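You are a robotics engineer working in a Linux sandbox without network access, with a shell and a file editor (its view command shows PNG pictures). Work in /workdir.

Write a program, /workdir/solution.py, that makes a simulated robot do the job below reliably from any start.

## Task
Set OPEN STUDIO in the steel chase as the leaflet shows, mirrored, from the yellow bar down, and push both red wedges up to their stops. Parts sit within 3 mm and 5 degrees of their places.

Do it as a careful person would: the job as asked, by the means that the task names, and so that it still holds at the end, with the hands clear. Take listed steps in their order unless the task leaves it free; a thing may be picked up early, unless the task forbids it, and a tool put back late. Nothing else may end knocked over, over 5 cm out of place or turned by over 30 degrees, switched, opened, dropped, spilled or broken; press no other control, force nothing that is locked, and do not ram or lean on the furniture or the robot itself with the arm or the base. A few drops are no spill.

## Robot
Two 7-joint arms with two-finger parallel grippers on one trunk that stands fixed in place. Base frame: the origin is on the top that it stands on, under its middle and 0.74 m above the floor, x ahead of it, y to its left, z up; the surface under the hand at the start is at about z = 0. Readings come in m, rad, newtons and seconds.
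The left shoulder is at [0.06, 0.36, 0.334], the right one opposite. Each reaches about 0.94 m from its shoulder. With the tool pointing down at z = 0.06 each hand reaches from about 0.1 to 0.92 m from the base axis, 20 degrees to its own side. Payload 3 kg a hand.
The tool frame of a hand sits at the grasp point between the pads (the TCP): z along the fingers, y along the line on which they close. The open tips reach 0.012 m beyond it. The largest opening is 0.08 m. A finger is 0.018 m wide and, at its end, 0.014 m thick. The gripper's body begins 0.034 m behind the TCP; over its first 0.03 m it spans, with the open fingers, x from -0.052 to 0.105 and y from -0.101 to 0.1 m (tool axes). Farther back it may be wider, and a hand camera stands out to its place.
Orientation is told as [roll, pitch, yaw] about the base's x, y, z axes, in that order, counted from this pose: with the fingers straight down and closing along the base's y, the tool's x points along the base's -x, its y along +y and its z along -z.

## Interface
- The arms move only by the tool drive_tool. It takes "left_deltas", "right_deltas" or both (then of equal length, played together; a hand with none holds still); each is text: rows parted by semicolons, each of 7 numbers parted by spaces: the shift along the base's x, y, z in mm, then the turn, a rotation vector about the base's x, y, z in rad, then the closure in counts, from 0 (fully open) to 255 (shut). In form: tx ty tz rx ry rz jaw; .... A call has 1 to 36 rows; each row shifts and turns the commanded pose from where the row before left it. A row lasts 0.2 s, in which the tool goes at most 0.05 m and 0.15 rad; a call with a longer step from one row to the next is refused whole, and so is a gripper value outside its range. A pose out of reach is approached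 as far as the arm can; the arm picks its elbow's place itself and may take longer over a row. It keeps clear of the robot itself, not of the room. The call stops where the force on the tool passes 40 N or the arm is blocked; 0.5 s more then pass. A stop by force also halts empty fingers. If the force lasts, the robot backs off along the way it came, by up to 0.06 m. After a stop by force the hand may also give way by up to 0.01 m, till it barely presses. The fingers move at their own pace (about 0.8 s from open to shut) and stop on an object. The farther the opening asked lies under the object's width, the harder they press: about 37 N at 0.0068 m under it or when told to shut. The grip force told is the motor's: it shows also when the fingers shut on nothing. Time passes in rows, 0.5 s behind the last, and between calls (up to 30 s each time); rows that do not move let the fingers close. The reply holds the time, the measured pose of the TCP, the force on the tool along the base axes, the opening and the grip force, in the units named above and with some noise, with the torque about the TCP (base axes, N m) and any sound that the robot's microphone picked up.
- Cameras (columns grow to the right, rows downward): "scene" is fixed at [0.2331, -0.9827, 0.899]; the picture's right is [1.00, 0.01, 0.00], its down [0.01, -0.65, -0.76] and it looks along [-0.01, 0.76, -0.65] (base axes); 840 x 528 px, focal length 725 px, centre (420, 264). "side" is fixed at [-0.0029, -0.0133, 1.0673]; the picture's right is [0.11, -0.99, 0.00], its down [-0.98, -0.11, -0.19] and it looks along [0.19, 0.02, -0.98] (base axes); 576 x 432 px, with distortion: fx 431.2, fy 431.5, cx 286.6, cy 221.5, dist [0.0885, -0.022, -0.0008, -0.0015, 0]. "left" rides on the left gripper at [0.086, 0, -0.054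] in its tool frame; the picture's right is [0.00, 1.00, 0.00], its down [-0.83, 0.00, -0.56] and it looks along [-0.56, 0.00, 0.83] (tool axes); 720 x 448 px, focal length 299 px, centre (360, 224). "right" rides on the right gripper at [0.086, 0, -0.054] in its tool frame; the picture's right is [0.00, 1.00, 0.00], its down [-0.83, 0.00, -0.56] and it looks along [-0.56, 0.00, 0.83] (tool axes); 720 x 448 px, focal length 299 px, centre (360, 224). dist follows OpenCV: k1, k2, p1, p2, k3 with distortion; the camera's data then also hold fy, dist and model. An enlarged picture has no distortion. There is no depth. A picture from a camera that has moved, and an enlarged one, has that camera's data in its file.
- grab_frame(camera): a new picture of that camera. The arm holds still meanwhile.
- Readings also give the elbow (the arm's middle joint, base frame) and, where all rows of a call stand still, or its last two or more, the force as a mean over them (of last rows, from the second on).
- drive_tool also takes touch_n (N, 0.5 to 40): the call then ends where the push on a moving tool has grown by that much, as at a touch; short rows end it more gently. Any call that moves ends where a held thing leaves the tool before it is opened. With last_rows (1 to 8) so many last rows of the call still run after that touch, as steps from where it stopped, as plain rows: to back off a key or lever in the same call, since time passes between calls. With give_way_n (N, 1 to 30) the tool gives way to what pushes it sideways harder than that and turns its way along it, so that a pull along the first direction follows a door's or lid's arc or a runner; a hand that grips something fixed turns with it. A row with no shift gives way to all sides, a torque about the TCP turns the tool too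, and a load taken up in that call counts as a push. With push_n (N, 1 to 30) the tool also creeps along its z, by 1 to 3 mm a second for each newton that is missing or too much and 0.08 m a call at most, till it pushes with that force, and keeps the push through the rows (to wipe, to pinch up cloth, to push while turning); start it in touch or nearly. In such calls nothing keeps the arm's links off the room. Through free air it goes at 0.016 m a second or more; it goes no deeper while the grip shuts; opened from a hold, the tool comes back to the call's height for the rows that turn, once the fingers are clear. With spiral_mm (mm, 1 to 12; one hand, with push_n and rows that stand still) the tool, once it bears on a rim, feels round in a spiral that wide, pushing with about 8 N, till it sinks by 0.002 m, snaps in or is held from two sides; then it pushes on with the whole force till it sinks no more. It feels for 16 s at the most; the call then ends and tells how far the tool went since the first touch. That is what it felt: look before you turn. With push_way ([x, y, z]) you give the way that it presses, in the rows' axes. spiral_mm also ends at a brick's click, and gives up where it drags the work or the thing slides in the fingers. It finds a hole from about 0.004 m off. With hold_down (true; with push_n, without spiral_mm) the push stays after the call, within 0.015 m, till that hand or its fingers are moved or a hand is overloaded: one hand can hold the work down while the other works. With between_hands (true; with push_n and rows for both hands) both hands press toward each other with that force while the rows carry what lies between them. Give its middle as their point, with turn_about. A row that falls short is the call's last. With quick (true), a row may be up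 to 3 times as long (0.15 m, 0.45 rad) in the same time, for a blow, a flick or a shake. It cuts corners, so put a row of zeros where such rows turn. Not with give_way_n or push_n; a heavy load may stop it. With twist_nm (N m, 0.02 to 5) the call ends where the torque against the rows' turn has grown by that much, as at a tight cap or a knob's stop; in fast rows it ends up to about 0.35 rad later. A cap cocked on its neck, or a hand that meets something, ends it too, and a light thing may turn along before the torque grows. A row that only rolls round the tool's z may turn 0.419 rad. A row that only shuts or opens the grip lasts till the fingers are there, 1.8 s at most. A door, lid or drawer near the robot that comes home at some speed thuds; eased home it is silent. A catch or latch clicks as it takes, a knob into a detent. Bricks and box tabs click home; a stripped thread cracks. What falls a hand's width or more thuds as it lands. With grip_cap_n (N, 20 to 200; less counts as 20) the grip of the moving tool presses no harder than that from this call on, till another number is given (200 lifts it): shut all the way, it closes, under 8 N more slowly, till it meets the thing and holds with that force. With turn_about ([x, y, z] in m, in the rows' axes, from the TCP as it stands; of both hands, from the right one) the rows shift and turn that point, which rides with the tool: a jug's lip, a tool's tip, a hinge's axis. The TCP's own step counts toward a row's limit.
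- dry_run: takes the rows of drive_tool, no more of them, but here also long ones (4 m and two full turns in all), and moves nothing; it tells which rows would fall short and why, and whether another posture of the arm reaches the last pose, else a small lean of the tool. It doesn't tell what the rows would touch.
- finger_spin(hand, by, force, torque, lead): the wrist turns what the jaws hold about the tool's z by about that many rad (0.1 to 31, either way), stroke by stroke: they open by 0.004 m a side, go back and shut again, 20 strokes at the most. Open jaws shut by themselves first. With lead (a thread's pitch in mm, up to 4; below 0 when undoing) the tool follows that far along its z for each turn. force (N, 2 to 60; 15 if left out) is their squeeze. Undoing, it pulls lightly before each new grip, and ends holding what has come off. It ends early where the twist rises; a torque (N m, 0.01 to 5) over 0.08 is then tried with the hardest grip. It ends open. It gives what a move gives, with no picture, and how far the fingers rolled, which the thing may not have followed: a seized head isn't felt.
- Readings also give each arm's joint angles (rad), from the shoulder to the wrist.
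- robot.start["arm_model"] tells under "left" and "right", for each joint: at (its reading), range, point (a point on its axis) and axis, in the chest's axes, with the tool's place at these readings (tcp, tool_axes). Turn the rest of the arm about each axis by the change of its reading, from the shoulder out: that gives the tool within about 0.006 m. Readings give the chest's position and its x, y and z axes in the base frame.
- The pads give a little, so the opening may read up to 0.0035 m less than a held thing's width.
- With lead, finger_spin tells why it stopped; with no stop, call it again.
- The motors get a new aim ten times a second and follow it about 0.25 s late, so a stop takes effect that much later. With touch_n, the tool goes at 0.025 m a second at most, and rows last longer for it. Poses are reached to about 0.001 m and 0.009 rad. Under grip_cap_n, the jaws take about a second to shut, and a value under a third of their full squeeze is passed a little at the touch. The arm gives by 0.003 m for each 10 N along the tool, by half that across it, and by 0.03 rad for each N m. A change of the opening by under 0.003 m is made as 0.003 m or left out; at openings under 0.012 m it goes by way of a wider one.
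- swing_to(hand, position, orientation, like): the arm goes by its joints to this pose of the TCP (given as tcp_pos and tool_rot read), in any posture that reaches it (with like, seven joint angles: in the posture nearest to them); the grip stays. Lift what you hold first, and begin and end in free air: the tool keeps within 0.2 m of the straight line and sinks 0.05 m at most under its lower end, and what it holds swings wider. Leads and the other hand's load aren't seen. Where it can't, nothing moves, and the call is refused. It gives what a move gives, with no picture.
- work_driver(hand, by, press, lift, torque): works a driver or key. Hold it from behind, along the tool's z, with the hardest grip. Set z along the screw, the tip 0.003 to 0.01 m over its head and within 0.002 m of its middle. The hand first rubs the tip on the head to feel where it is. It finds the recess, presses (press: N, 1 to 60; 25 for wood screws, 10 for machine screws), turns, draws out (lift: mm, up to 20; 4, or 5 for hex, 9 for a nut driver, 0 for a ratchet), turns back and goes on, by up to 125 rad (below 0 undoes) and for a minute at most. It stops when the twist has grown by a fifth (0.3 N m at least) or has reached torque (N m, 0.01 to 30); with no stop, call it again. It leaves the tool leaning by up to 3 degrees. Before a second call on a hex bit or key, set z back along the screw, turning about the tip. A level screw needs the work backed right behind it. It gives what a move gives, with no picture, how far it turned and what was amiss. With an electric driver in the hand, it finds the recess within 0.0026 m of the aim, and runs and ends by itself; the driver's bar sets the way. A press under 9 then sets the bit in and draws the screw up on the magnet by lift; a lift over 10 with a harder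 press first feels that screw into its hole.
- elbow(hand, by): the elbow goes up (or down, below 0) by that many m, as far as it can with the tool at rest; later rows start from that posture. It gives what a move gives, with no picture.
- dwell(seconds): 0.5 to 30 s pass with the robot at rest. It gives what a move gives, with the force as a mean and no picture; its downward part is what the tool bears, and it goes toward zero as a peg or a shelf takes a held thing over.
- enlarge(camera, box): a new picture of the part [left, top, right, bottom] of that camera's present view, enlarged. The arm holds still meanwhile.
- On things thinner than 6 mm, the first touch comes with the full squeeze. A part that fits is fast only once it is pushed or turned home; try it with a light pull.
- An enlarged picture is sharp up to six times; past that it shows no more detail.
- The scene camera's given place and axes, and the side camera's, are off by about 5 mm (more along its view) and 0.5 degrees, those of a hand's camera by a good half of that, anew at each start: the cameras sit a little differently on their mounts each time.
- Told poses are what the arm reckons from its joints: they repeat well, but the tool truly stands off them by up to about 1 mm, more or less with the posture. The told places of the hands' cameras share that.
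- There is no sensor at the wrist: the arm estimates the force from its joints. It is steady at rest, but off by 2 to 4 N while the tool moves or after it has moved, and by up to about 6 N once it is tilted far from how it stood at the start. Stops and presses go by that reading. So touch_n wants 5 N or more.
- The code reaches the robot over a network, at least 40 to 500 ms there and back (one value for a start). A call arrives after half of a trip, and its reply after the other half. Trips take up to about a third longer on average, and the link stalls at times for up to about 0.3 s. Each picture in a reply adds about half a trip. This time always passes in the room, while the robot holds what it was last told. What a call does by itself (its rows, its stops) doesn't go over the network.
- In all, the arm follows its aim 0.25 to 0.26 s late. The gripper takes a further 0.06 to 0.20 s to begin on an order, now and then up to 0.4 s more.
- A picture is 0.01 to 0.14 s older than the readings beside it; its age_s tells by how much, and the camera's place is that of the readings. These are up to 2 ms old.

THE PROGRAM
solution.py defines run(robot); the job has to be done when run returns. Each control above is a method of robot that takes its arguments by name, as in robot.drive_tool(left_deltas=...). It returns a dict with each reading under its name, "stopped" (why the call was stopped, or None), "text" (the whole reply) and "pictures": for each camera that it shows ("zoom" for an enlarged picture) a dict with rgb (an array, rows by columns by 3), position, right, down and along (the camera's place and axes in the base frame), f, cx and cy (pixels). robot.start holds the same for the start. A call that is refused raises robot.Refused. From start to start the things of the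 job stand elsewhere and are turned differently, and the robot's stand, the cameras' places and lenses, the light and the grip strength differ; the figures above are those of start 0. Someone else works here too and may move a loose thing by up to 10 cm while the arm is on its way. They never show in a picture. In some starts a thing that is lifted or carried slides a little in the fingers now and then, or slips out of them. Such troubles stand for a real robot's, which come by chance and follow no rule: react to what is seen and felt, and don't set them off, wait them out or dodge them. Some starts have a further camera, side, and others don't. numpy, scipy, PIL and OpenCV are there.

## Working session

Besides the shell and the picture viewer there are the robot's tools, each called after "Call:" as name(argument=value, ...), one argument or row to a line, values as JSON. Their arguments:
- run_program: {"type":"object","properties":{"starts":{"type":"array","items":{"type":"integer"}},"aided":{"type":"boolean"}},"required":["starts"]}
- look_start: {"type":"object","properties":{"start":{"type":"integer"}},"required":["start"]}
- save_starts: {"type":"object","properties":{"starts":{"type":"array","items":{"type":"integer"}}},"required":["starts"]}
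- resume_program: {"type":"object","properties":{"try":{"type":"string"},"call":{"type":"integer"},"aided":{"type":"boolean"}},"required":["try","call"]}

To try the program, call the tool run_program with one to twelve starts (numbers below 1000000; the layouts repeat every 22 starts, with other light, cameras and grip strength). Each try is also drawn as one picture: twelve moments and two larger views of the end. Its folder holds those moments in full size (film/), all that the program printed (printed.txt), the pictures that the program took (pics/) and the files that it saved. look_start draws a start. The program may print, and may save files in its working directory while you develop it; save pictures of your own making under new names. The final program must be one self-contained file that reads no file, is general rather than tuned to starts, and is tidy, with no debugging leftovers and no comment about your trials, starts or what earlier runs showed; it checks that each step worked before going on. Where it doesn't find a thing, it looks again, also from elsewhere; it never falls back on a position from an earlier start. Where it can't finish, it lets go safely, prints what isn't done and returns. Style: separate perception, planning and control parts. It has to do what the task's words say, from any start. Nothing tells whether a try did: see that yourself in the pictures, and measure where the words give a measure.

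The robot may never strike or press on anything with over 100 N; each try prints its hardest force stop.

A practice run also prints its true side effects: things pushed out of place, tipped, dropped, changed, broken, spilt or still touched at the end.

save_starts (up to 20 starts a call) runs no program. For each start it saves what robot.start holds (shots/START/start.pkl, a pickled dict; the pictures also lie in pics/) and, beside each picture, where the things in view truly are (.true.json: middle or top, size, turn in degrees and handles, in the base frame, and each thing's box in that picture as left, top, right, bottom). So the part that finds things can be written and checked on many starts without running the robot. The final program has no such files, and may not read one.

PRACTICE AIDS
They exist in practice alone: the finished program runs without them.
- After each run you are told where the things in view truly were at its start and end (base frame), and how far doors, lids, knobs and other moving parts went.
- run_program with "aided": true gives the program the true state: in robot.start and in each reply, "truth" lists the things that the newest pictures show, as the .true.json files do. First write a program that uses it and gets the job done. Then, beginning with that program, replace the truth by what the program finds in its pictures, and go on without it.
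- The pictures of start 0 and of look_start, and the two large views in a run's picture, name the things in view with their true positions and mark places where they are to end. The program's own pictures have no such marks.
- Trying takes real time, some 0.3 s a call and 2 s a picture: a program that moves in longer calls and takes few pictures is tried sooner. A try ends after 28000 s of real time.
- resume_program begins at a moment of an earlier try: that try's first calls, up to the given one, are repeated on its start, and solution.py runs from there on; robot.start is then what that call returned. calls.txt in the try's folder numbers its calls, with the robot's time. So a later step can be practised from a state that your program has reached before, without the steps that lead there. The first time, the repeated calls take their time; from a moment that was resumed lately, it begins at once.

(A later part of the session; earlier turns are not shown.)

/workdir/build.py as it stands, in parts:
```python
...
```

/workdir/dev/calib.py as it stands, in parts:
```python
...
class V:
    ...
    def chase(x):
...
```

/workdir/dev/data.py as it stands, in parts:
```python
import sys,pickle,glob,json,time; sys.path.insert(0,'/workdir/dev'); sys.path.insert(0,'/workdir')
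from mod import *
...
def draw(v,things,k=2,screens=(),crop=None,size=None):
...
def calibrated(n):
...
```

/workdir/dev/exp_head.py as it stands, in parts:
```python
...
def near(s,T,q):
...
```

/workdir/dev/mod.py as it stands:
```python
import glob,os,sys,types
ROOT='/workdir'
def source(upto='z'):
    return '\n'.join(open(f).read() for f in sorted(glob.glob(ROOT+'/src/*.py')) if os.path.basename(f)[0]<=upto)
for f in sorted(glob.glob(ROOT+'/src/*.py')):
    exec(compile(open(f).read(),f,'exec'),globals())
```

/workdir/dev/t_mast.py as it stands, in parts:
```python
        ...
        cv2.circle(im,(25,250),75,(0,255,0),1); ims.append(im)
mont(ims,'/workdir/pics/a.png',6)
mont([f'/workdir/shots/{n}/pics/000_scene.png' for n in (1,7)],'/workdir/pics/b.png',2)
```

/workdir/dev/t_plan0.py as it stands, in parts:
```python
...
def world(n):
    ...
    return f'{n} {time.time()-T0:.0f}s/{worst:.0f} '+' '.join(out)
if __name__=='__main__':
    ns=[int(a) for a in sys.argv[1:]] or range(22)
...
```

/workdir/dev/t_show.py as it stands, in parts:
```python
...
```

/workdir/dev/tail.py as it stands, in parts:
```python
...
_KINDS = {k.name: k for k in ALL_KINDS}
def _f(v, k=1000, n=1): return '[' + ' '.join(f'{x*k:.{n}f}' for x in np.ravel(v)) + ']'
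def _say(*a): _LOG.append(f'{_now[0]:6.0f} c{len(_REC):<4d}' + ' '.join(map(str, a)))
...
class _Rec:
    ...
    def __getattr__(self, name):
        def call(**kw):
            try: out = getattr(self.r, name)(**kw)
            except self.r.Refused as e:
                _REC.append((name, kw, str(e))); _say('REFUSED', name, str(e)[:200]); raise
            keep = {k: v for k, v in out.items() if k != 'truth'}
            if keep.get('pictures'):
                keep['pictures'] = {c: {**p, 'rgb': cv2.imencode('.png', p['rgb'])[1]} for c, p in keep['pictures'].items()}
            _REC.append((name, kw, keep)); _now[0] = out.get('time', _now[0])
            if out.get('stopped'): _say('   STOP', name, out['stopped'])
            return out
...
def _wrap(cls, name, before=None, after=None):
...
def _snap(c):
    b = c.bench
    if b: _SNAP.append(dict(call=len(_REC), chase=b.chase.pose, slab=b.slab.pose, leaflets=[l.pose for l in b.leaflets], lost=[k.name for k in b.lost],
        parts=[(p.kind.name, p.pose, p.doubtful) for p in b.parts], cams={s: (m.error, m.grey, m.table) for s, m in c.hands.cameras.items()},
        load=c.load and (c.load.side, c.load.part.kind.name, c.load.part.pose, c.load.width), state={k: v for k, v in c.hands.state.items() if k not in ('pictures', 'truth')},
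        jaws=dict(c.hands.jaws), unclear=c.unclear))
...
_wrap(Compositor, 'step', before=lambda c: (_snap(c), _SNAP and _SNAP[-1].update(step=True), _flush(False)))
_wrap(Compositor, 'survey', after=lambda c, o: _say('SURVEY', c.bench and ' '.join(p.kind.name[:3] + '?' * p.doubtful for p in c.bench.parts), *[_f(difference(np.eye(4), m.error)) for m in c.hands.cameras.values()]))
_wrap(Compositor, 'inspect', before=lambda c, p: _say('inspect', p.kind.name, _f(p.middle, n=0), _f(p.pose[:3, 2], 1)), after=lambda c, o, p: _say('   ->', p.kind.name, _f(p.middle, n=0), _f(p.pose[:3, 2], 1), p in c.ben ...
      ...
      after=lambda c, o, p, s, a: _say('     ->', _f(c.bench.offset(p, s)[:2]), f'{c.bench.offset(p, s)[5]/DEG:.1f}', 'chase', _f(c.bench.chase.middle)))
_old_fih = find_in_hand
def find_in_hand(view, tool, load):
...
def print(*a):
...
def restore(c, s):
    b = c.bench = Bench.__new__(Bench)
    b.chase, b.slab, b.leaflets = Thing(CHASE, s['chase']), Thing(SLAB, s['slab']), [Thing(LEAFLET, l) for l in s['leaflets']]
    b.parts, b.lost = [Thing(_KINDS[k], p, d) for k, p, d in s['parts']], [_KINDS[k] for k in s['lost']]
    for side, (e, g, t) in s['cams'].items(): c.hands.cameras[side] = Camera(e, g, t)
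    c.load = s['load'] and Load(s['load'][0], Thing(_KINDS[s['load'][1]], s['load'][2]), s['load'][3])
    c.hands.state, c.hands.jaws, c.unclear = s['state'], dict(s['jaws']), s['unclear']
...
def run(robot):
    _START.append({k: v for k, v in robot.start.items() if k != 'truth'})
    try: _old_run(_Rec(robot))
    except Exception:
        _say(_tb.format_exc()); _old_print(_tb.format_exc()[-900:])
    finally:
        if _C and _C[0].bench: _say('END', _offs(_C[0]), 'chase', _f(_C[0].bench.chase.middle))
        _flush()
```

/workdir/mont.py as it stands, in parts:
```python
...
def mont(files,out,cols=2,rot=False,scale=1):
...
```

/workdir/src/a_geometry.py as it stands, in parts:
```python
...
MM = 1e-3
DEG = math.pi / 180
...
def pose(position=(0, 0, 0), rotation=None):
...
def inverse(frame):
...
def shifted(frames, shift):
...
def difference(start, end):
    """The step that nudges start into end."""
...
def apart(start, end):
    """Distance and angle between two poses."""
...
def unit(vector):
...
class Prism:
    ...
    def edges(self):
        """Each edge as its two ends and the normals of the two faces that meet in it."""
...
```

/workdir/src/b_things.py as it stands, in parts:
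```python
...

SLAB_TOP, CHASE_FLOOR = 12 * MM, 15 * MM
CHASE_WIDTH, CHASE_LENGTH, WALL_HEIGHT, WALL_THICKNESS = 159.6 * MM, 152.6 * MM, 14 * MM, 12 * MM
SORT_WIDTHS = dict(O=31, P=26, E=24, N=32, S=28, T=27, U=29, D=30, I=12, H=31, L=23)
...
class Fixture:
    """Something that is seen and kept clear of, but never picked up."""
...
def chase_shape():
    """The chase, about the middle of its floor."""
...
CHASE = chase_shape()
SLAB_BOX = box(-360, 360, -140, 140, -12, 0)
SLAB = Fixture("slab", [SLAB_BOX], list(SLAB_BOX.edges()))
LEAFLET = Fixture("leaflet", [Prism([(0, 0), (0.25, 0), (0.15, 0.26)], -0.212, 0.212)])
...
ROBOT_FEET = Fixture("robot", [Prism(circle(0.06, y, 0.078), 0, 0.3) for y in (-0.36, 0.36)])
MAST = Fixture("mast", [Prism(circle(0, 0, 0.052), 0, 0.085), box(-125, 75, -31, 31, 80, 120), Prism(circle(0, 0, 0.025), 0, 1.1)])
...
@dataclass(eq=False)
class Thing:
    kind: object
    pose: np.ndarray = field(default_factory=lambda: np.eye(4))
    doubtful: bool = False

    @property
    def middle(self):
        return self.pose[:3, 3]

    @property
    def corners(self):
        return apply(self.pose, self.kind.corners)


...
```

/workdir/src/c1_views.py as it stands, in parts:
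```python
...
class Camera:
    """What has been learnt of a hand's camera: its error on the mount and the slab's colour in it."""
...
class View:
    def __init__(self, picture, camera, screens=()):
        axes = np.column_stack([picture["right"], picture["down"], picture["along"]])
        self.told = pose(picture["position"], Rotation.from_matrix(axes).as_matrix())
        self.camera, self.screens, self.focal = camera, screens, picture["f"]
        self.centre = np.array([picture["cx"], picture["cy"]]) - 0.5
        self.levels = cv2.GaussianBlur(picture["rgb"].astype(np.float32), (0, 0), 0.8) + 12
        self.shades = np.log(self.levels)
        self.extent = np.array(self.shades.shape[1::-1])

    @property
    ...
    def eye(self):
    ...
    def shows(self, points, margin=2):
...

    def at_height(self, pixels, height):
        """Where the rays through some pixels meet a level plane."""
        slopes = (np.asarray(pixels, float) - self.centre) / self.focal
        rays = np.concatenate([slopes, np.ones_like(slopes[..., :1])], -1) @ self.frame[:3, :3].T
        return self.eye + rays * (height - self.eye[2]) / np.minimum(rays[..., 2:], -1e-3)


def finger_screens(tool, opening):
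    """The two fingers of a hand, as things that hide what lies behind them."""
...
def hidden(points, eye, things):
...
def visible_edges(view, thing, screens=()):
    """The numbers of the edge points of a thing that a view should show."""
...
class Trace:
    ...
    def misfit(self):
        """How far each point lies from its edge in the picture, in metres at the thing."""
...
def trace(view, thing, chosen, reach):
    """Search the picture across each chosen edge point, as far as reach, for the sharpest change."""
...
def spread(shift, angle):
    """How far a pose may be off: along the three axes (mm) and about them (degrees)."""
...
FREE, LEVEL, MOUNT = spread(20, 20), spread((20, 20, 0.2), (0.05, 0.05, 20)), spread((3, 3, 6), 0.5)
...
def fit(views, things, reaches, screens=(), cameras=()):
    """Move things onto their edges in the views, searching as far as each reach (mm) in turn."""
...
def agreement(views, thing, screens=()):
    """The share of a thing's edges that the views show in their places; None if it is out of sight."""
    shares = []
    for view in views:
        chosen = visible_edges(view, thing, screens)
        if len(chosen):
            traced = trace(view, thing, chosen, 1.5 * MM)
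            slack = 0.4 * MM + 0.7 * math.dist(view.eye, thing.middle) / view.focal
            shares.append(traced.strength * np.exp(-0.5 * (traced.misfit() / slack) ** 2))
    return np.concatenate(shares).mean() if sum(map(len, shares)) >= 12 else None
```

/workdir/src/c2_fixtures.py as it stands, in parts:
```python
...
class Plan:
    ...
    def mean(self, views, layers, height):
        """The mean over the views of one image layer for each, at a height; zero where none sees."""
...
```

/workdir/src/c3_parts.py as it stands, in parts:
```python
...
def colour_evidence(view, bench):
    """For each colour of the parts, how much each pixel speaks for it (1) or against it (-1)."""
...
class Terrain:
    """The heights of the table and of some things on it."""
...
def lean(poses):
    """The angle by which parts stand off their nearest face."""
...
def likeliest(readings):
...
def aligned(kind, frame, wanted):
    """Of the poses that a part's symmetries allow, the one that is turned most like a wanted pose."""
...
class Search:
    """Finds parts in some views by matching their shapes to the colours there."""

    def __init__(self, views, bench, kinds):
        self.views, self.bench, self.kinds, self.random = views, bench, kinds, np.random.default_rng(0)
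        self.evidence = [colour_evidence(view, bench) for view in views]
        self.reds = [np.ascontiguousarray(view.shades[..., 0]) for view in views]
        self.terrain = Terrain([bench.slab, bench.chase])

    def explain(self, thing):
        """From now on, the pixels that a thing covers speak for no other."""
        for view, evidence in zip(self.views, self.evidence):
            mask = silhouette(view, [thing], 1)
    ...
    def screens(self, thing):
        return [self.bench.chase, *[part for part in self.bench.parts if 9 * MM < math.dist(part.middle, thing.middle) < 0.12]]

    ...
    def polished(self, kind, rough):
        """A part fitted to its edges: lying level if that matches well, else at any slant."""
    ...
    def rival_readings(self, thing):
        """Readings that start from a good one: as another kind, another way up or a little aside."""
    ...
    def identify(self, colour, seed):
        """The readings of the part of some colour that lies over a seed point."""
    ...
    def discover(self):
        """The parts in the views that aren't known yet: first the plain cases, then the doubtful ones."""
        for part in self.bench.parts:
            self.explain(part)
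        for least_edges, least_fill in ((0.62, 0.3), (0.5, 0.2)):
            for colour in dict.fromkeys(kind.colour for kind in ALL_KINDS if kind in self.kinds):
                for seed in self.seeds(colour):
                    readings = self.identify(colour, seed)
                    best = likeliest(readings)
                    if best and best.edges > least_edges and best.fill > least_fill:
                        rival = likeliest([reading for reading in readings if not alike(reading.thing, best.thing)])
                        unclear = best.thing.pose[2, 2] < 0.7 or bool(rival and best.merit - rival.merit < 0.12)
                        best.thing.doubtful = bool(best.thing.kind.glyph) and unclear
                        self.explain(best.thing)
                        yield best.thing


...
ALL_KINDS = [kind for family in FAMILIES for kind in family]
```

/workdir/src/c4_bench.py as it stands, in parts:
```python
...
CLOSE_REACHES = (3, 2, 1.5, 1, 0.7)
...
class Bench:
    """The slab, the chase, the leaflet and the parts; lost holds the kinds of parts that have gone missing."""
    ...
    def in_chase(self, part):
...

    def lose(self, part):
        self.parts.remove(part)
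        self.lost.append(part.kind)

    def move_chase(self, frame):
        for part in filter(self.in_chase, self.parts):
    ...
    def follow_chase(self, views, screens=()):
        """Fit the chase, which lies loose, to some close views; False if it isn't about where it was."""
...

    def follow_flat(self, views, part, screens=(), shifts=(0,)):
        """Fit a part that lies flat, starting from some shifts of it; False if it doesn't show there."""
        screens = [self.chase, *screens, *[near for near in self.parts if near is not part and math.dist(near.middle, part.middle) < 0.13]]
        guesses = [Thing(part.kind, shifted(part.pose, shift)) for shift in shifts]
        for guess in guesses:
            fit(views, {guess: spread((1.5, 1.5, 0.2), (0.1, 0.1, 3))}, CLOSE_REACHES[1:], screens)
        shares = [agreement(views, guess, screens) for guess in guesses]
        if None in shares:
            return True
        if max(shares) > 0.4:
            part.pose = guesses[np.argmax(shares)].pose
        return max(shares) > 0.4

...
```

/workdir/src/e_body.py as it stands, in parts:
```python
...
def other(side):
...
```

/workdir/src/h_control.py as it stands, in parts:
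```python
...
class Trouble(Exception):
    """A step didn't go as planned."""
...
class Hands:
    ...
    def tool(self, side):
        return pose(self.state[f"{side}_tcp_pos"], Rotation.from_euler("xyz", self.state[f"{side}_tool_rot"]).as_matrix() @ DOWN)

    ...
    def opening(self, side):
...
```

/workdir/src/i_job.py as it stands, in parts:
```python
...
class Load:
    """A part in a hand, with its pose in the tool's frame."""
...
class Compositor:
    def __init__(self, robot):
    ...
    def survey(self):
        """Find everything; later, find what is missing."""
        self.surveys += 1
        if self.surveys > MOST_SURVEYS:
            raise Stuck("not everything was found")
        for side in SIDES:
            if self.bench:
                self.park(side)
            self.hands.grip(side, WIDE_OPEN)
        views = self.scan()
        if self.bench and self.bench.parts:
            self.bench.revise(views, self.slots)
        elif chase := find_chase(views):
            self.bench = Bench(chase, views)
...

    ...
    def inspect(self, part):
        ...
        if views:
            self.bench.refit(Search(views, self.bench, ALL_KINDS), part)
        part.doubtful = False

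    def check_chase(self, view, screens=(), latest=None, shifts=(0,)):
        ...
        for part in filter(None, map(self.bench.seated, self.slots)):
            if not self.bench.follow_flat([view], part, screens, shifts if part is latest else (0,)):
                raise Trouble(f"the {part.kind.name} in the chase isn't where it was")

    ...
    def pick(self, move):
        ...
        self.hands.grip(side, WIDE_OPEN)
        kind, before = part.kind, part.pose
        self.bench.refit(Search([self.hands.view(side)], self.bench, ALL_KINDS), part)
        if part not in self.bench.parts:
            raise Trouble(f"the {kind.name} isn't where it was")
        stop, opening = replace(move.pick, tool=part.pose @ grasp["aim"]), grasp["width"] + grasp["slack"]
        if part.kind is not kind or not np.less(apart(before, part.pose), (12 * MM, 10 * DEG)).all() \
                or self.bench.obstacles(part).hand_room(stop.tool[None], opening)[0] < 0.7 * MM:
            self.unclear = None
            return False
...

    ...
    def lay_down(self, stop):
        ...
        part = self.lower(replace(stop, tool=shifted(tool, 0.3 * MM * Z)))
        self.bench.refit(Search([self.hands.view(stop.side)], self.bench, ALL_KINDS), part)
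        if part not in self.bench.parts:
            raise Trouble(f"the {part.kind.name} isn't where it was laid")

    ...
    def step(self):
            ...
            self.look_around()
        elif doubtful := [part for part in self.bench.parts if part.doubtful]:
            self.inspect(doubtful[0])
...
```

View /workdir/runs/014_start13/film.png

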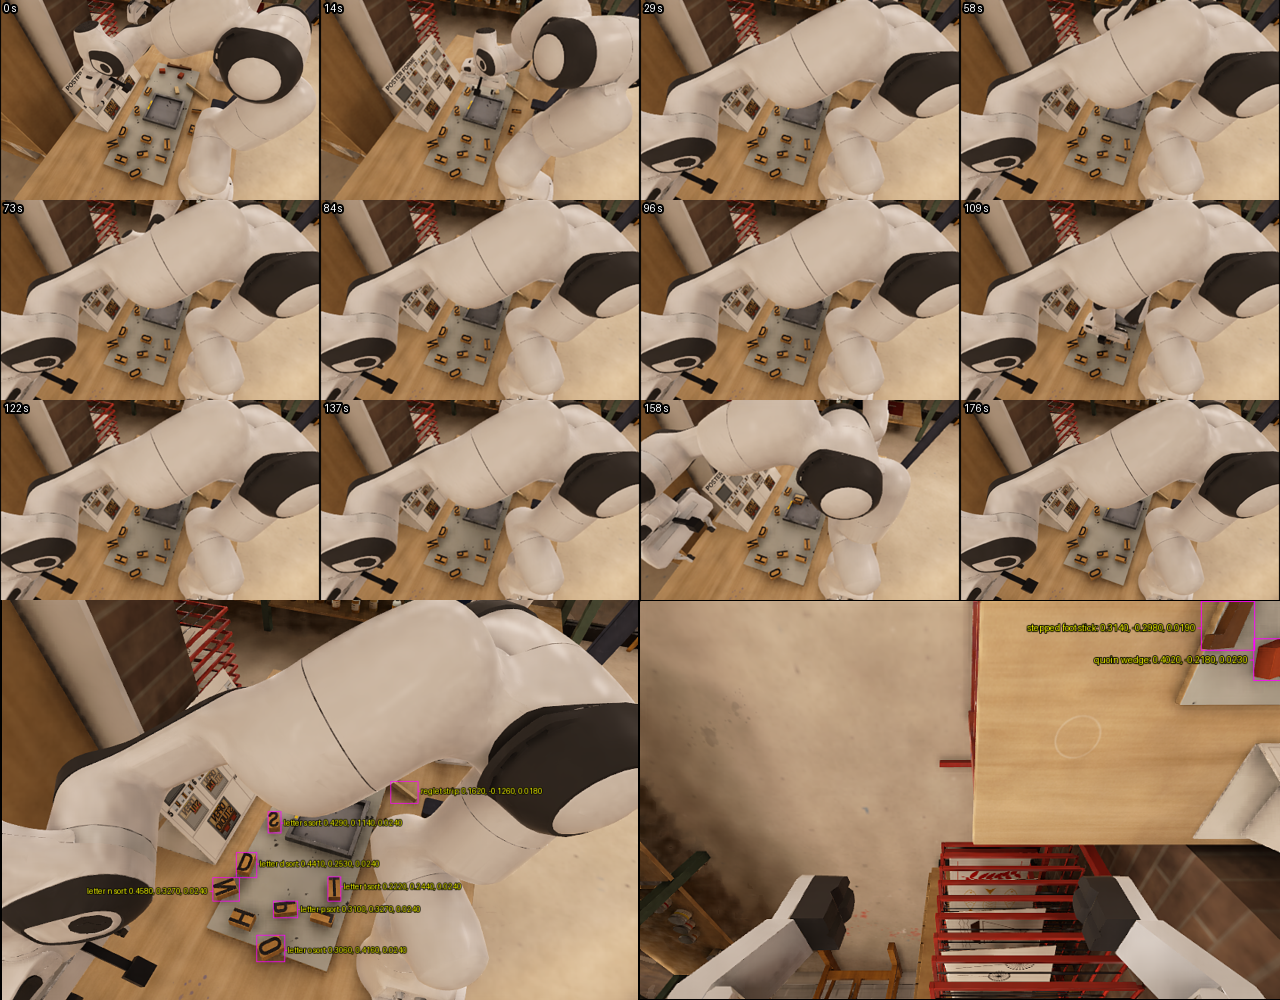

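```bash
cd /workdir; sed -i "s/'?' \* p.doubtful/'?' * bool(p.doubtful)/" dev/tail.py; cat > dev/replay.py <<'EOF'
import sys; sys.path.insert(0,'/workdir/dev')
from data import *
import types
KINDS={k.name:k for k in ALL_KINDS}
def load(run):
    R=pickle.load(open(glob.glob(f'/workdir/runs/{run}/rec.pkl')[0],'rb'))
    for n,kw,o in R['rec']:
        if isinstance(o,dict) and o.get('pictures'):
            for p in o['pictures'].values(): p['rgb']=cv2.imdecode(p['rgb'],1)
    return R
def at(R,call,after=False):
    """compositor as it was just before (or, after=True, at the next snapshot after) the call of this index"""
    s=[s for s in R['snap'] if s['call']>call][0] if after else ([s for s in R['snap'] if s['call']<=call] or R['snap'][:1])[-1]
    c=Compositor(types.SimpleNamespace(start=R['start'])); b=c.bench=Bench.__new__(Bench)
    b.chase,b.slab,b.leaflets=Thing(CHASE,s['chase']),Thing(SLAB,s['slab']),[Thing(LEAFLET,l) for l in s['leaflets']]
    b.parts,b.lost=[Thing(KINDS[k],p,d) for k,p,d in s['parts']],[KINDS[k] for k in s['lost']]
    for side,(e,g,t) in s['cams'].items(): c.hands.cameras[side]=Camera(e,g,t)
    c.load=s['load'] and Load(s['load'][0],Thing(KINDS[s['load'][1]],s['load'][2]),s['load'][3])
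    c.hands.state,c.hands.jaws,c.unclear=s['state'],dict(s['jaws']),s['unclear']
    return c
def pics(R): return [i for i,(n,kw,o) in enumerate(R['rec']) if n=='enlarge']
def view(R,i,c):
    n,kw,o=R['rec'][i]; side=kw['camera']; h=Hands(types.SimpleNamespace(start=R['start']))
    h.state=next((x[2] for x in R['rec'][i::-1] if isinstance(x[2],dict) and 'time' in x[2] and f'{side}_tcp_pos' in x[2]),R['start'])
    v=View(o['pictures']['zoom'],c.hands.cameras[side],finger_screens(h.tool(side),h.opening(side))); v.rgb=o['pictures']['zoom']['rgb']; v.side=side; v.tool=h.tool(side)
    return v
def overlay(R,i,k=1.0):
    c=at(R,i,True); v=view(R,i,c); T=c.bench.parts+[c.bench.chase]; c0=at(R,i)
    if c0.load: T.append(Thing(c0.load.part.kind,v.tool@(c.load or c0.load).part.pose))
    im=draw(v,T,k,screens=T); cv2.putText(im,str(i),(4,18),0,0.6,(0,0,255),2); return im
if __name__=='__main__':
    R=load(sys.argv[1]); P=pics(R)
    sel=[max(p for p in P if p<=int(a)) for a in sys.argv[2:]]
    if sel: mont([overlay(R,i,1.0 if len(sel)>1 else 2) for i in sel],'/workdir/pics/a.png',2 if len(sel)>1 else 1)
    else: print(P)
EOF
python3 dev/replay.py 014_start13; python3 dev/replay.py 014_start13 4 36 74 84
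```

```text
[1, 2, 4, 5, 7, 8, 10, 11, 14, 16, 19, 21, 23, 25, 27, 29, 36, 42, 50, 53, 60, 66, 74, 81, 84, 88, 89, 91, 92, 94, 95, 97, 98]
```

View /workdir/pics/a.png

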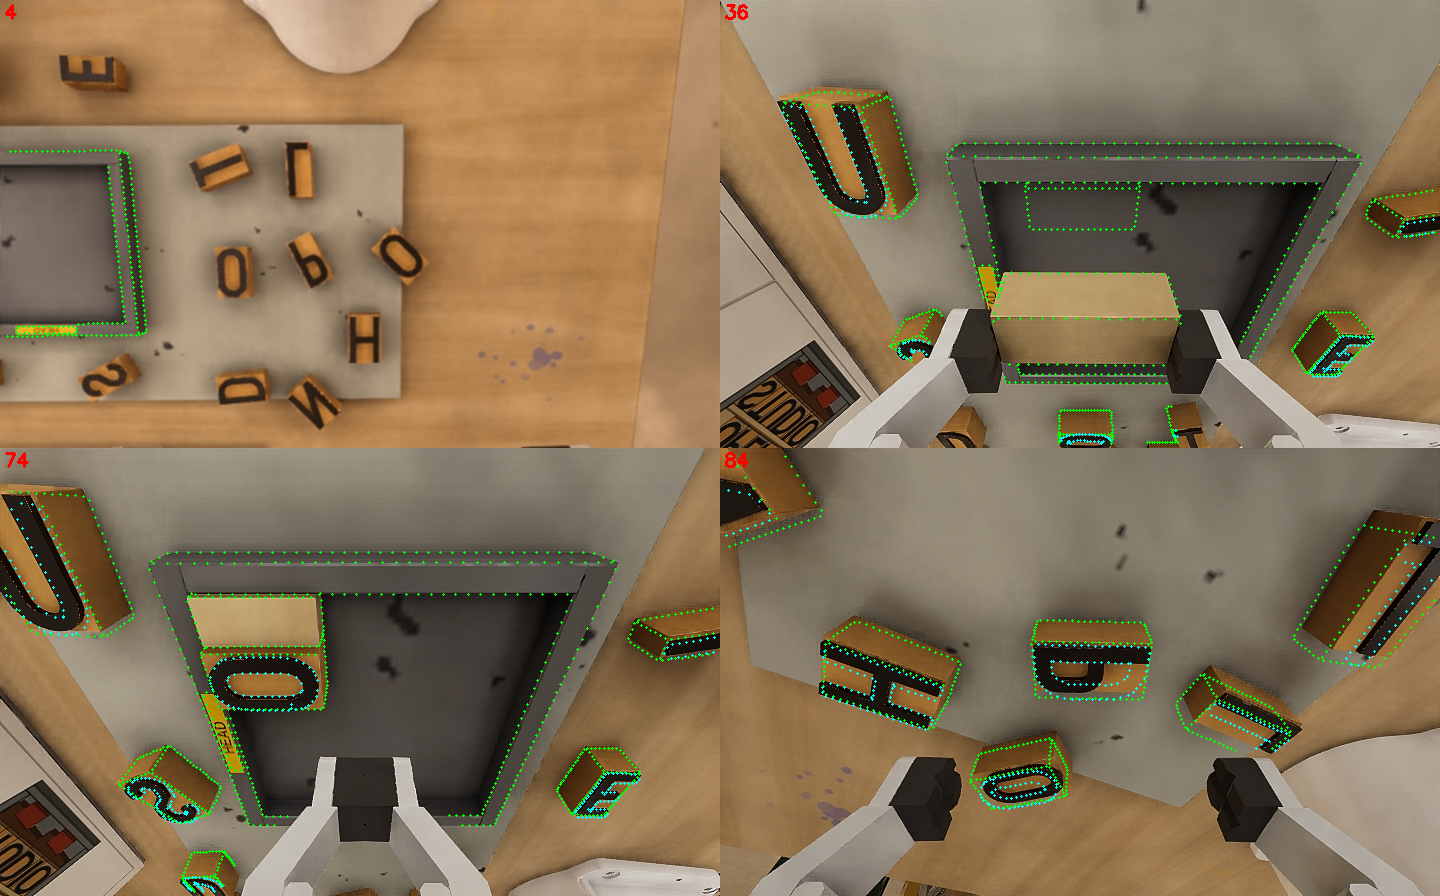

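```bash
cd /workdir; cat > dev/t_h.py <<'EOF'
import sys; sys.path.insert(0,'/workdir/dev')
from replay import *
R=load('014_start13'); c=at(R,98,True); b=c.bench
for sel in ([88,89,91,92,94,95,97,98],[81,88,89,91,92,94,95,97,98],[1,2,4,5,7,8,10,11,14,16,19,21]):
    V=[view(R,i,c) for i in sel]
    P=[Thing(p.kind,p.pose.copy()) for p in b.parts if (b.in_chase(p) and sel[0]>50) or p.kind.name in 'SUDH']; ch=Thing(CHASE,b.chase.pose.copy()); sl=Thing(SLAB,b.slab.pose.copy())
    S=spread((5,5,3),(0.05,0.05,3))
    for k in range(2): fit(V,{ch:S,sl:LEVEL,**{p:S for p in P}},(2,1.5,1,0.7,0.7),[ch]+P,cameras=list(c.hands.cameras.values()))
    print('walltop',round((ch.middle[2]+WALL_HEIGHT)*1000,2),'slab',round(sl.middle[2]*1000,2),[(p.kind.name[:2],round(p.corners[:,2].min()*1000,2)) for p in P])
EOF
python3 dev/t_h.py
```

```text
Traceback (most recent call last):
  File "/workdir/dev/t_h.py", line 3, in <module>
    R=load('014_start13'); c=at(R,98,True); b=c.bench
                             ~~^^^^^^^^^^^
  File "/workdir/dev/replay.py", line 13, in at
    s=[s for s in R['snap'] if s['call']>call][0] if after else ([s for s in R['snap'] if s['call']<=call] or R['snap'][:1])[-1]
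      ~~~~~~~~~~~~~~~~~~~~~~~~~~~~~~~~~~~~~~~~^^^
IndexError: list index out of range
```

```bash
cd /workdir; sed -i "s/        if _C and _C\[0\].bench: _say('END'/        if _C and _C[0].bench: _snap(_C[0]); _say('END'/" dev/tail.py; sed -i 's/c=at(R,98,True)/c=at(R,98)/' dev/t_h.py; python3 dev/t_h.py
```

```text
walltop 29.83 slab 10.17 [('H', np.float64(12.06)), ('U', np.float64(12.17)), ('D', np.float64(12.22)), ('D', np.float64(12.11)), ('S', np.float64(12.12)), ('sp', np.float64(15.94)), ('O', np.float64(16.43))]
walltop 29.68 slab 10.16 [('H', np.float64(12.92)), ('U', np.float64(12.54)), ('D', np.float64(12.8)), ('D', np.float64(12.4)), ('S', np.float64(12.58)), ('sp', np.float64(16.16)), ('O', np.float64(16.43))]
walltop 28.82 slab 10.11 [('H', np.float64(11.45)), ('U', np.float64(12.19)), ('D', np.float64(11.98)), ('D', np.float64(11.67)), ('S', np.float64(11.82))]
```

```bash
cd /workdir; sed -i 's/^SLAB_TOP, CHASE_FLOOR = 12 \* MM, 15 \* MM/SLAB_TOP, CHASE_FLOOR = 12 * MM, 16 * MM/' src/b_things.py; cat > dev/t_h.py <<'EOF'
import sys; sys.path.insert(0,'/workdir/dev')
from t_plan0 import *
# per layout: cameras from parts at known heights + chase (z free); then each slab edge triangulated on its own
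out=[]
for n in (0,2,5,9,13,14,20):
    cams,S,C,ch,slab=calibrated(n); b=world(n); V=S+C
    P=[p for p in b.parts if p.kind.glyph and p.pose[2,2]>0.9999]
    for k in range(2): fit(V,{ch:spread((5,5,3),(0.05,0.05,3)),**{p:spread((5,5,0.01),(0.01,0.01,3)) for p in P}},(2,1.5,1,0.7,0.7),[ch]+P,cameras=list(cams.values()))
    row=[ch.middle[2]+WALL_HEIGHT]; pos=[]
    for e in list(SLAB_BOX.edges())[::3]:
        t=Thing(Fixture('e',[],[e]),slab.pose.copy()); fit(V,{t:spread(3,0.001)},(3,2,1.5,1,0.7),[ch]+b.parts)
        d=(inverse(slab.pose)@t.pose)[:3,3]; row.append(t.middle[2]); pos.append(d@e[3])
    out.append(row+[pos[0]+pos[2],pos[1]+pos[3]]); print(n,np.array(out[-1])*1000, [difference(np.eye(4),m.error)*1000 for m in cams.values()][0])
print(np.mean(out,0)*1000)
EOF
python3 dev/t_h.py
```

```text
0 [29.   10.41 11.44 11.   11.96 -0.53 -0.13] [-2.21 -0.92 -6.57  6.36 -4.03 -7.47]
2 [29.21 11.03 11.97 11.53 11.68 -0.12  0.89] [-0.07 -0.87 -2.41 -5.95 -3.59  7.44]
5 [28.75  9.91 10.69 10.57 11.81 -0.46 -0.45] [-0.3  -2.72 -2.69  2.46 -0.82  2.55]
9 [28.54 11.31 12.87 10.92 11.94 -0.63 -0.26] [ 1.45  0.2  -6.82  1.59  0.82 -3.68]
13 [28.41 10.29 11.48 10.54 11.18 -0.49 -0.48] [2.91 1.22 0.05 3.55 2.74 3.9 ]
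14 [28.84 10.9  11.12 11.48 10.85 -0.84 -0.18] [-2.31  0.2  -1.67  5.78  2.27 -3.3 ]
20 [28.75 11.06 10.49 11.1  10.24 -1.16 -0.06] [ 1.12 -1.45  1.5  -0.17 -5.   -3.12]
[28.79 10.7  11.44 11.02 11.38 -0.6  -0.1 ]
```

```bash
cd /workdir; cat > dev/t_h.py <<'EOF'
import sys; sys.path.insert(0,'/workdir/dev')
from replay import *
import mod
R=load('014_start13')
for dw,dl in((0,0),(-0.3,-0.3),(-0.6,-0.6),(-1,-1),(-0.6,-1.1)):
    c=at(R,22); b=c.bench
    mod.CHASE_WIDTH,mod.CHASE_LENGTH=(159.6+dw)*MM,(152.6+dl)*MM; K=mod.chase_shape()
    V=[view(R,i,c) for i in (1,2,4,5,7,8,10,11,14,16,19,21,25,27,42)]
    P=[Thing(p.kind,p.pose.copy()) for p in b.parts if p.kind.glyph and p.pose[2,2]>0.9999]; ch=Thing(K,b.chase.pose.copy())
    for k in range(3): fit(V,{ch:spread((5,5,3),(0.05,0.05,3)),**{p:spread((5,5,0.01),(0.01,0.01,3)) for p in P}},(2,1.5,1,0.7,0.7),[ch]+P,cameras=list(c.hands.cameras.values()))
    ms=[]
    for v in V:
        e=visible_edges(v,ch,P)
        if len(e)>60:
            t=trace(v,ch,e,0.8*MM); m=t.misfit(); w=t.strength; ms.append(np.sqrt((w*np.minimum(m**2,(0.6*MM)**2)).sum()/w.sum())*1000)
    print(dw,dl,'walltop',round((ch.middle[2]+WALL_HEIGHT)*1000,2),np.array(ms),np.mean(ms).round(3),difference(np.eye(4),c.hands.cameras['right'].error)*1000)
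EOF
python3 dev/t_h.py; python3 - <<'EOF'
import json,glob
d=json.load(open('/workdir/shots/13/pics/000_side.true.json')); print(d.keys()); print(d['things'][0]); print({k:v for k,v in d.items() if k!='things'})
EOF
```

```text
0 0 walltop 28.19 [0.6  0.39 0.54 0.43 0.48 0.44 0.44 0.42 0.32 0.4  0.49 0.41 0.43 0.36] 0.439 [-0.88  3.75 10.17  0.87 -2.08 -1.85]
-0.3 -0.3 walltop 28.36 [0.59 0.42 0.5  0.41 0.46 0.44 0.46 0.41 0.33 0.38 0.51 0.4  0.42 0.33] 0.433 [-0.88  3.82 10.24  0.96 -1.95 -1.96]
-0.6 -0.6 walltop 28.52 [0.5  0.43 0.49 0.42 0.45 0.44 0.48 0.44 0.35 0.33 0.53 0.43 0.41 0.32] 0.43 [-0.86  3.84 10.28  0.94 -1.93 -2.02]
-1 -1 walltop 28.73 [0.3  0.44 0.45 0.4  0.48 0.44 0.49 0.44 0.38 0.29 0.54 0.39 0.4  0.33] 0.412 [-0.68  3.5  10.18  0.3  -2.68 -1.96]
-0.6 -1.1 walltop 28.81 [0.35 0.44 0.47 0.45 0.47 0.45 0.49 0.44 0.34 0.39 0.53 0.48 0.41 0.32] 0.431 [-0.74  3.89 10.29  0.99 -2.11 -2.06]
dict_keys(['time_s', 'things'])
{'name': 'spacing block', 'centre': [0.273, -0.094, 0.021], 'size': [0.022, 0.05, 0.017], 'yaw': -155.0, 'tilt': 0, 'foot_top_z': [0.012, 0.029], 'box': [315, 175, 337, 193]}
{'time_s': 0.0}
```

```bash
cd /workdir; python3 - <<'EOF'
def sub(f,a,b,n=1):
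    s=open(f).read(); assert s.count(a)>=1,(f,a); open(f,'w').write(s.replace(a,b) if n==0 else s.replace(a,b,n))
sub('src/b_things.py','159.6 * MM, 152.6 * MM','159.2 * MM, 152.2 * MM')
sub('src/b_things.py','''class Thing:
    kind: object
    pose: np.ndarray = field(default_factory=lambda: np.eye(4))
    doubtful: bool = False
''','''class Thing:
    """Something at a pose.  Doubts are the kinds that a sort may be while it hasn't been read for sure."""
    kind: object
    pose: np.ndarray = field(default_factory=lambda: np.eye(4))
    doubts: tuple = ()
    inspected: bool = False
''')
sub('src/c1_views.py','''        self.extent = np.array(self.shades.shape[1::-1])
''','''        self.extent, self.evidence = np.array(self.shades.shape[1::-1]), None
''')
f='src/c3_parts.py'
sub(f,'''    def __init__(self, views, bench, kinds):
        self.views, self.bench, self.kinds, self.random = views, bench, kinds, np.random.default_rng(0)
        self.evidence = [colour_evidence(view, bench) for view in views]
        self.reds = [np.ascontiguousarray(view.shades[..., 0]) for view in views]
        self.terrain = Terrain([bench.slab, bench.chase])

    def explain(self, thing):
        """From now on, the pixels that a thing covers speak for no other."""
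''','''    def __init__(self, views, bench, kinds, sought=None):
        self.views, self.chase, self.kinds, self.random = views, bench.chase, kinds, np.random.default_rng(0)
        for view in views:
            view.evidence = view.evidence or colour_evidence(view, bench)
        self.evidence = [copy.deepcopy(view.evidence) for view in views]
        self.reds = [np.ascontiguousarray(view.shades[..., 0]) for view in views]
        self.terrain, self.known = Terrain([bench.slab, bench.chase]), []
        for part in bench.parts:
            if part is not sought:
                self.explain(part)

    def explain(self, thing):
        """From now on, the pixels that a thing covers speak for no other."""
        self.known.append(thing)
''')
sub(f,'''[self.bench.chase, *[part for part in self.bench.parts if 9 * MM < math.dist(part.middle, thing.middle) < 0.12]]''','''[self.chase, *[part for part in self.known if math.dist(part.middle, thing.middle) < 0.12]]''')
sub(f,'''        for part in self.bench.parts:
            self.explain(part)
        for least_edges''','''        for least_edges''')
sub(f,'''                        best.thing.doubtful = bool(best.thing.kind.glyph) and unclear
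''','''                        best.thing.doubts = self.kinds if best.thing.kind.glyph and unclear else ()
''')
f='src/c4_bench.py'
s=open(f).read()
s=s[:s.index('    def follow_flat(')]+'''    def follow(self, views, part, screens=(), shifts=(0,)):
        """Fit a part that lies as it did, starting from some shifts of it; False if it doesn't show there."""
        screens = [self.chase, *screens, *[near for near in self.parts if near is not part and math.dist(near.middle, part.middle) < 0.13]]
        views = [view for view in views if view.commands(part.middle)]
        guesses = [Thing(part.kind, shifted(part.pose, shift)) for shift in shifts]
        for guess in guesses:
            fit(views, {guess: spread((1.5, 1.5, 0.2), (0.1, 0.1, 3))}, CLOSE_REACHES[1:], screens)
        shares = [agreement(views, guess, screens) for guess in guesses]
        if None in shares:
            return True
        if max(shares) > 0.4:
            part.pose = guesses[np.argmax(shares)].pose
        return max(shares) > 0.4

    def refit(self, views, part, kinds=()):
        """Read a part anew about where it was, as its own kind or as any of some kinds; None if it is gone."""
        search = Search(views, self, kinds or [part.kind], part)
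        best = search.polished(part.kind, part.pose)
        if kinds or not best.beyond_doubt:
            rivals = search.rival_readings(best.thing)
            if kinds or best.edges < 0.65:
                rivals += search.identify(part.kind.colour, part.middle[:2])
            rival = likeliest(rivals)
            best = rival if rival and rival.merit > best.merit + 0.05 * (not kinds) else best
        if best.edges < 0.5 or best.fill < 0.15:
            self.parts.remove(part)
            self.lost.append(part.kind)
            return None
        part.kind, part.pose = best.thing.kind, aligned(best.thing.kind, best.thing.pose, part.pose)
        return best

    def discover(self, views, kinds):
        for part in Search(views, self, kinds).discover():
            self.parts.append(part)
            if part.kind in self.lost:
                self.lost.remove(part.kind)

    def revise(self, views):
        """Check all that some wide views show well, and seek the lost parts in them."""
        if any(view.commands(self.chase.middle) for view in views) and not self.follow_chase(views):
            for chase in filter(None, map(spot_chase, views)):
                self.move_chase(chase.pose)
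            self.follow_chase(views)
        for part in [part for part in self.parts if not self.follow(views, part)]:
            self.refit([view for view in views if view.commands(part.middle)], part)
        if self.lost:
            self.discover(views, tuple(self.lost))
'''
s=s.replace('''    def lose(self, part):
        self.parts.remove(part)
        self.lost.append(part.kind)

''','')
open(f,'w').write(s)
sub('src/c1_views.py','''    def at_height(self''','''    def commands(self, point):
        """Whether the view shows a point with its surroundings, and from well above."""
        return (self.shows(point, 25) and unit(self.eye - point)[2] > math.cos(56 * DEG)
                and not hidden(point[None], self.eye, [*self.screens, Thing(ROBOT_FEET), Thing(MAST)])[0])

    def at_height(self''')
sub('src/c1_views.py','''    return np.concatenate(shares).mean() if sum(map(len, shares)) >= 12 else None''','''    return np.concatenate(shares).mean() if sum(map(len, shares)) >= 12 else None''')
f='src/i_job.py'
sub(f,'self.bench.revise(views, self.slots)','self.bench.revise(views)',0)
sub(f,'self.bench.follow_flat(','self.bench.follow(')
sub(f,'''            self.bench.refit(Search(views, self.bench, ALL_KINDS), part)
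        part.doubtful = False''','''            self.bench.refit(views, part, part.doubts)
        part.doubts, part.inspected = (), True''')
sub(f,'''        kind, before = part.kind, part.pose
        self.bench.refit(Search([self.hands.view(side)], self.bench, ALL_KINDS), part)
        if part not in self.bench.parts:
            raise Trouble(f"the {kind.name} isn't where it was")
        stop, opening = replace(move.pick, tool=part.pose @ grasp["aim"]), grasp["width"] + grasp["slack"]
        if part.kind is not kind or not np.less(apart(before, part.pose), (12 * MM, 10 * DEG)).all() \\''','''        kind, before = part.kind, part.pose
        reading = self.bench.refit([self.hands.view(side)], part)
        if not reading:
            raise Trouble(f"the {kind.name} isn't where it was")
        if kind.glyph and part.pose[2, 2] > 0.7 and not part.inspected and min(reading.legibility, reading.edges) < 0.6:
            part.doubts = ALL_KINDS
        stop, opening = replace(move.pick, tool=part.pose @ grasp["aim"]), grasp["width"] + grasp["slack"]
        if part.doubts or not np.less(apart(before, part.pose), (12 * MM, 10 * DEG)).all() \\''')
sub(f,'''        self.bench.refit(Search([self.hands.view(stop.side)], self.bench, ALL_KINDS), part)
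        if part not in self.bench.parts:
''','''        if not self.bench.refit([self.hands.view(stop.side)], part):
''')
sub(f,'if part.doubtful]','if part.doubts]')
sub('dev/tail.py','p.doubtful) for p in b.parts]','([k.name for k in p.doubts], p.inspected)) for p in b.parts]')
sub('dev/tail.py','bool(p.doubtful)','bool(p.doubts)')
sub('dev/tail.py','Thing(_KINDS[k], p, d) for','Thing(_KINDS[k], p, [_KINDS[x] for x in d[0]], d[1]) for')
sub('dev/replay.py','Thing(KINDS[k],p,d) for','Thing(KINDS[k],p,[KINDS[x] for x in d[0]],d[1]) for')
sub('dev/tail.py','_old_fih =','''_wrap(Bench, 'refit', after=lambda b, o, v, p, k=(): _say('   refit', p.kind.name[:3], o and f'e{o.edges:.2f} f{o.fill:.2f} l{o.legibility:.2f} lean {lean(p.pose)/DEG:.0f}', _f(p.middle - _was[0])), before=lambda b, v, p, k=(): _was.__setitem__(0, p.middle))
_was = [0]
_old_fih =''')
EOF
python3 build.py dev
```

```text
2299 lines
```

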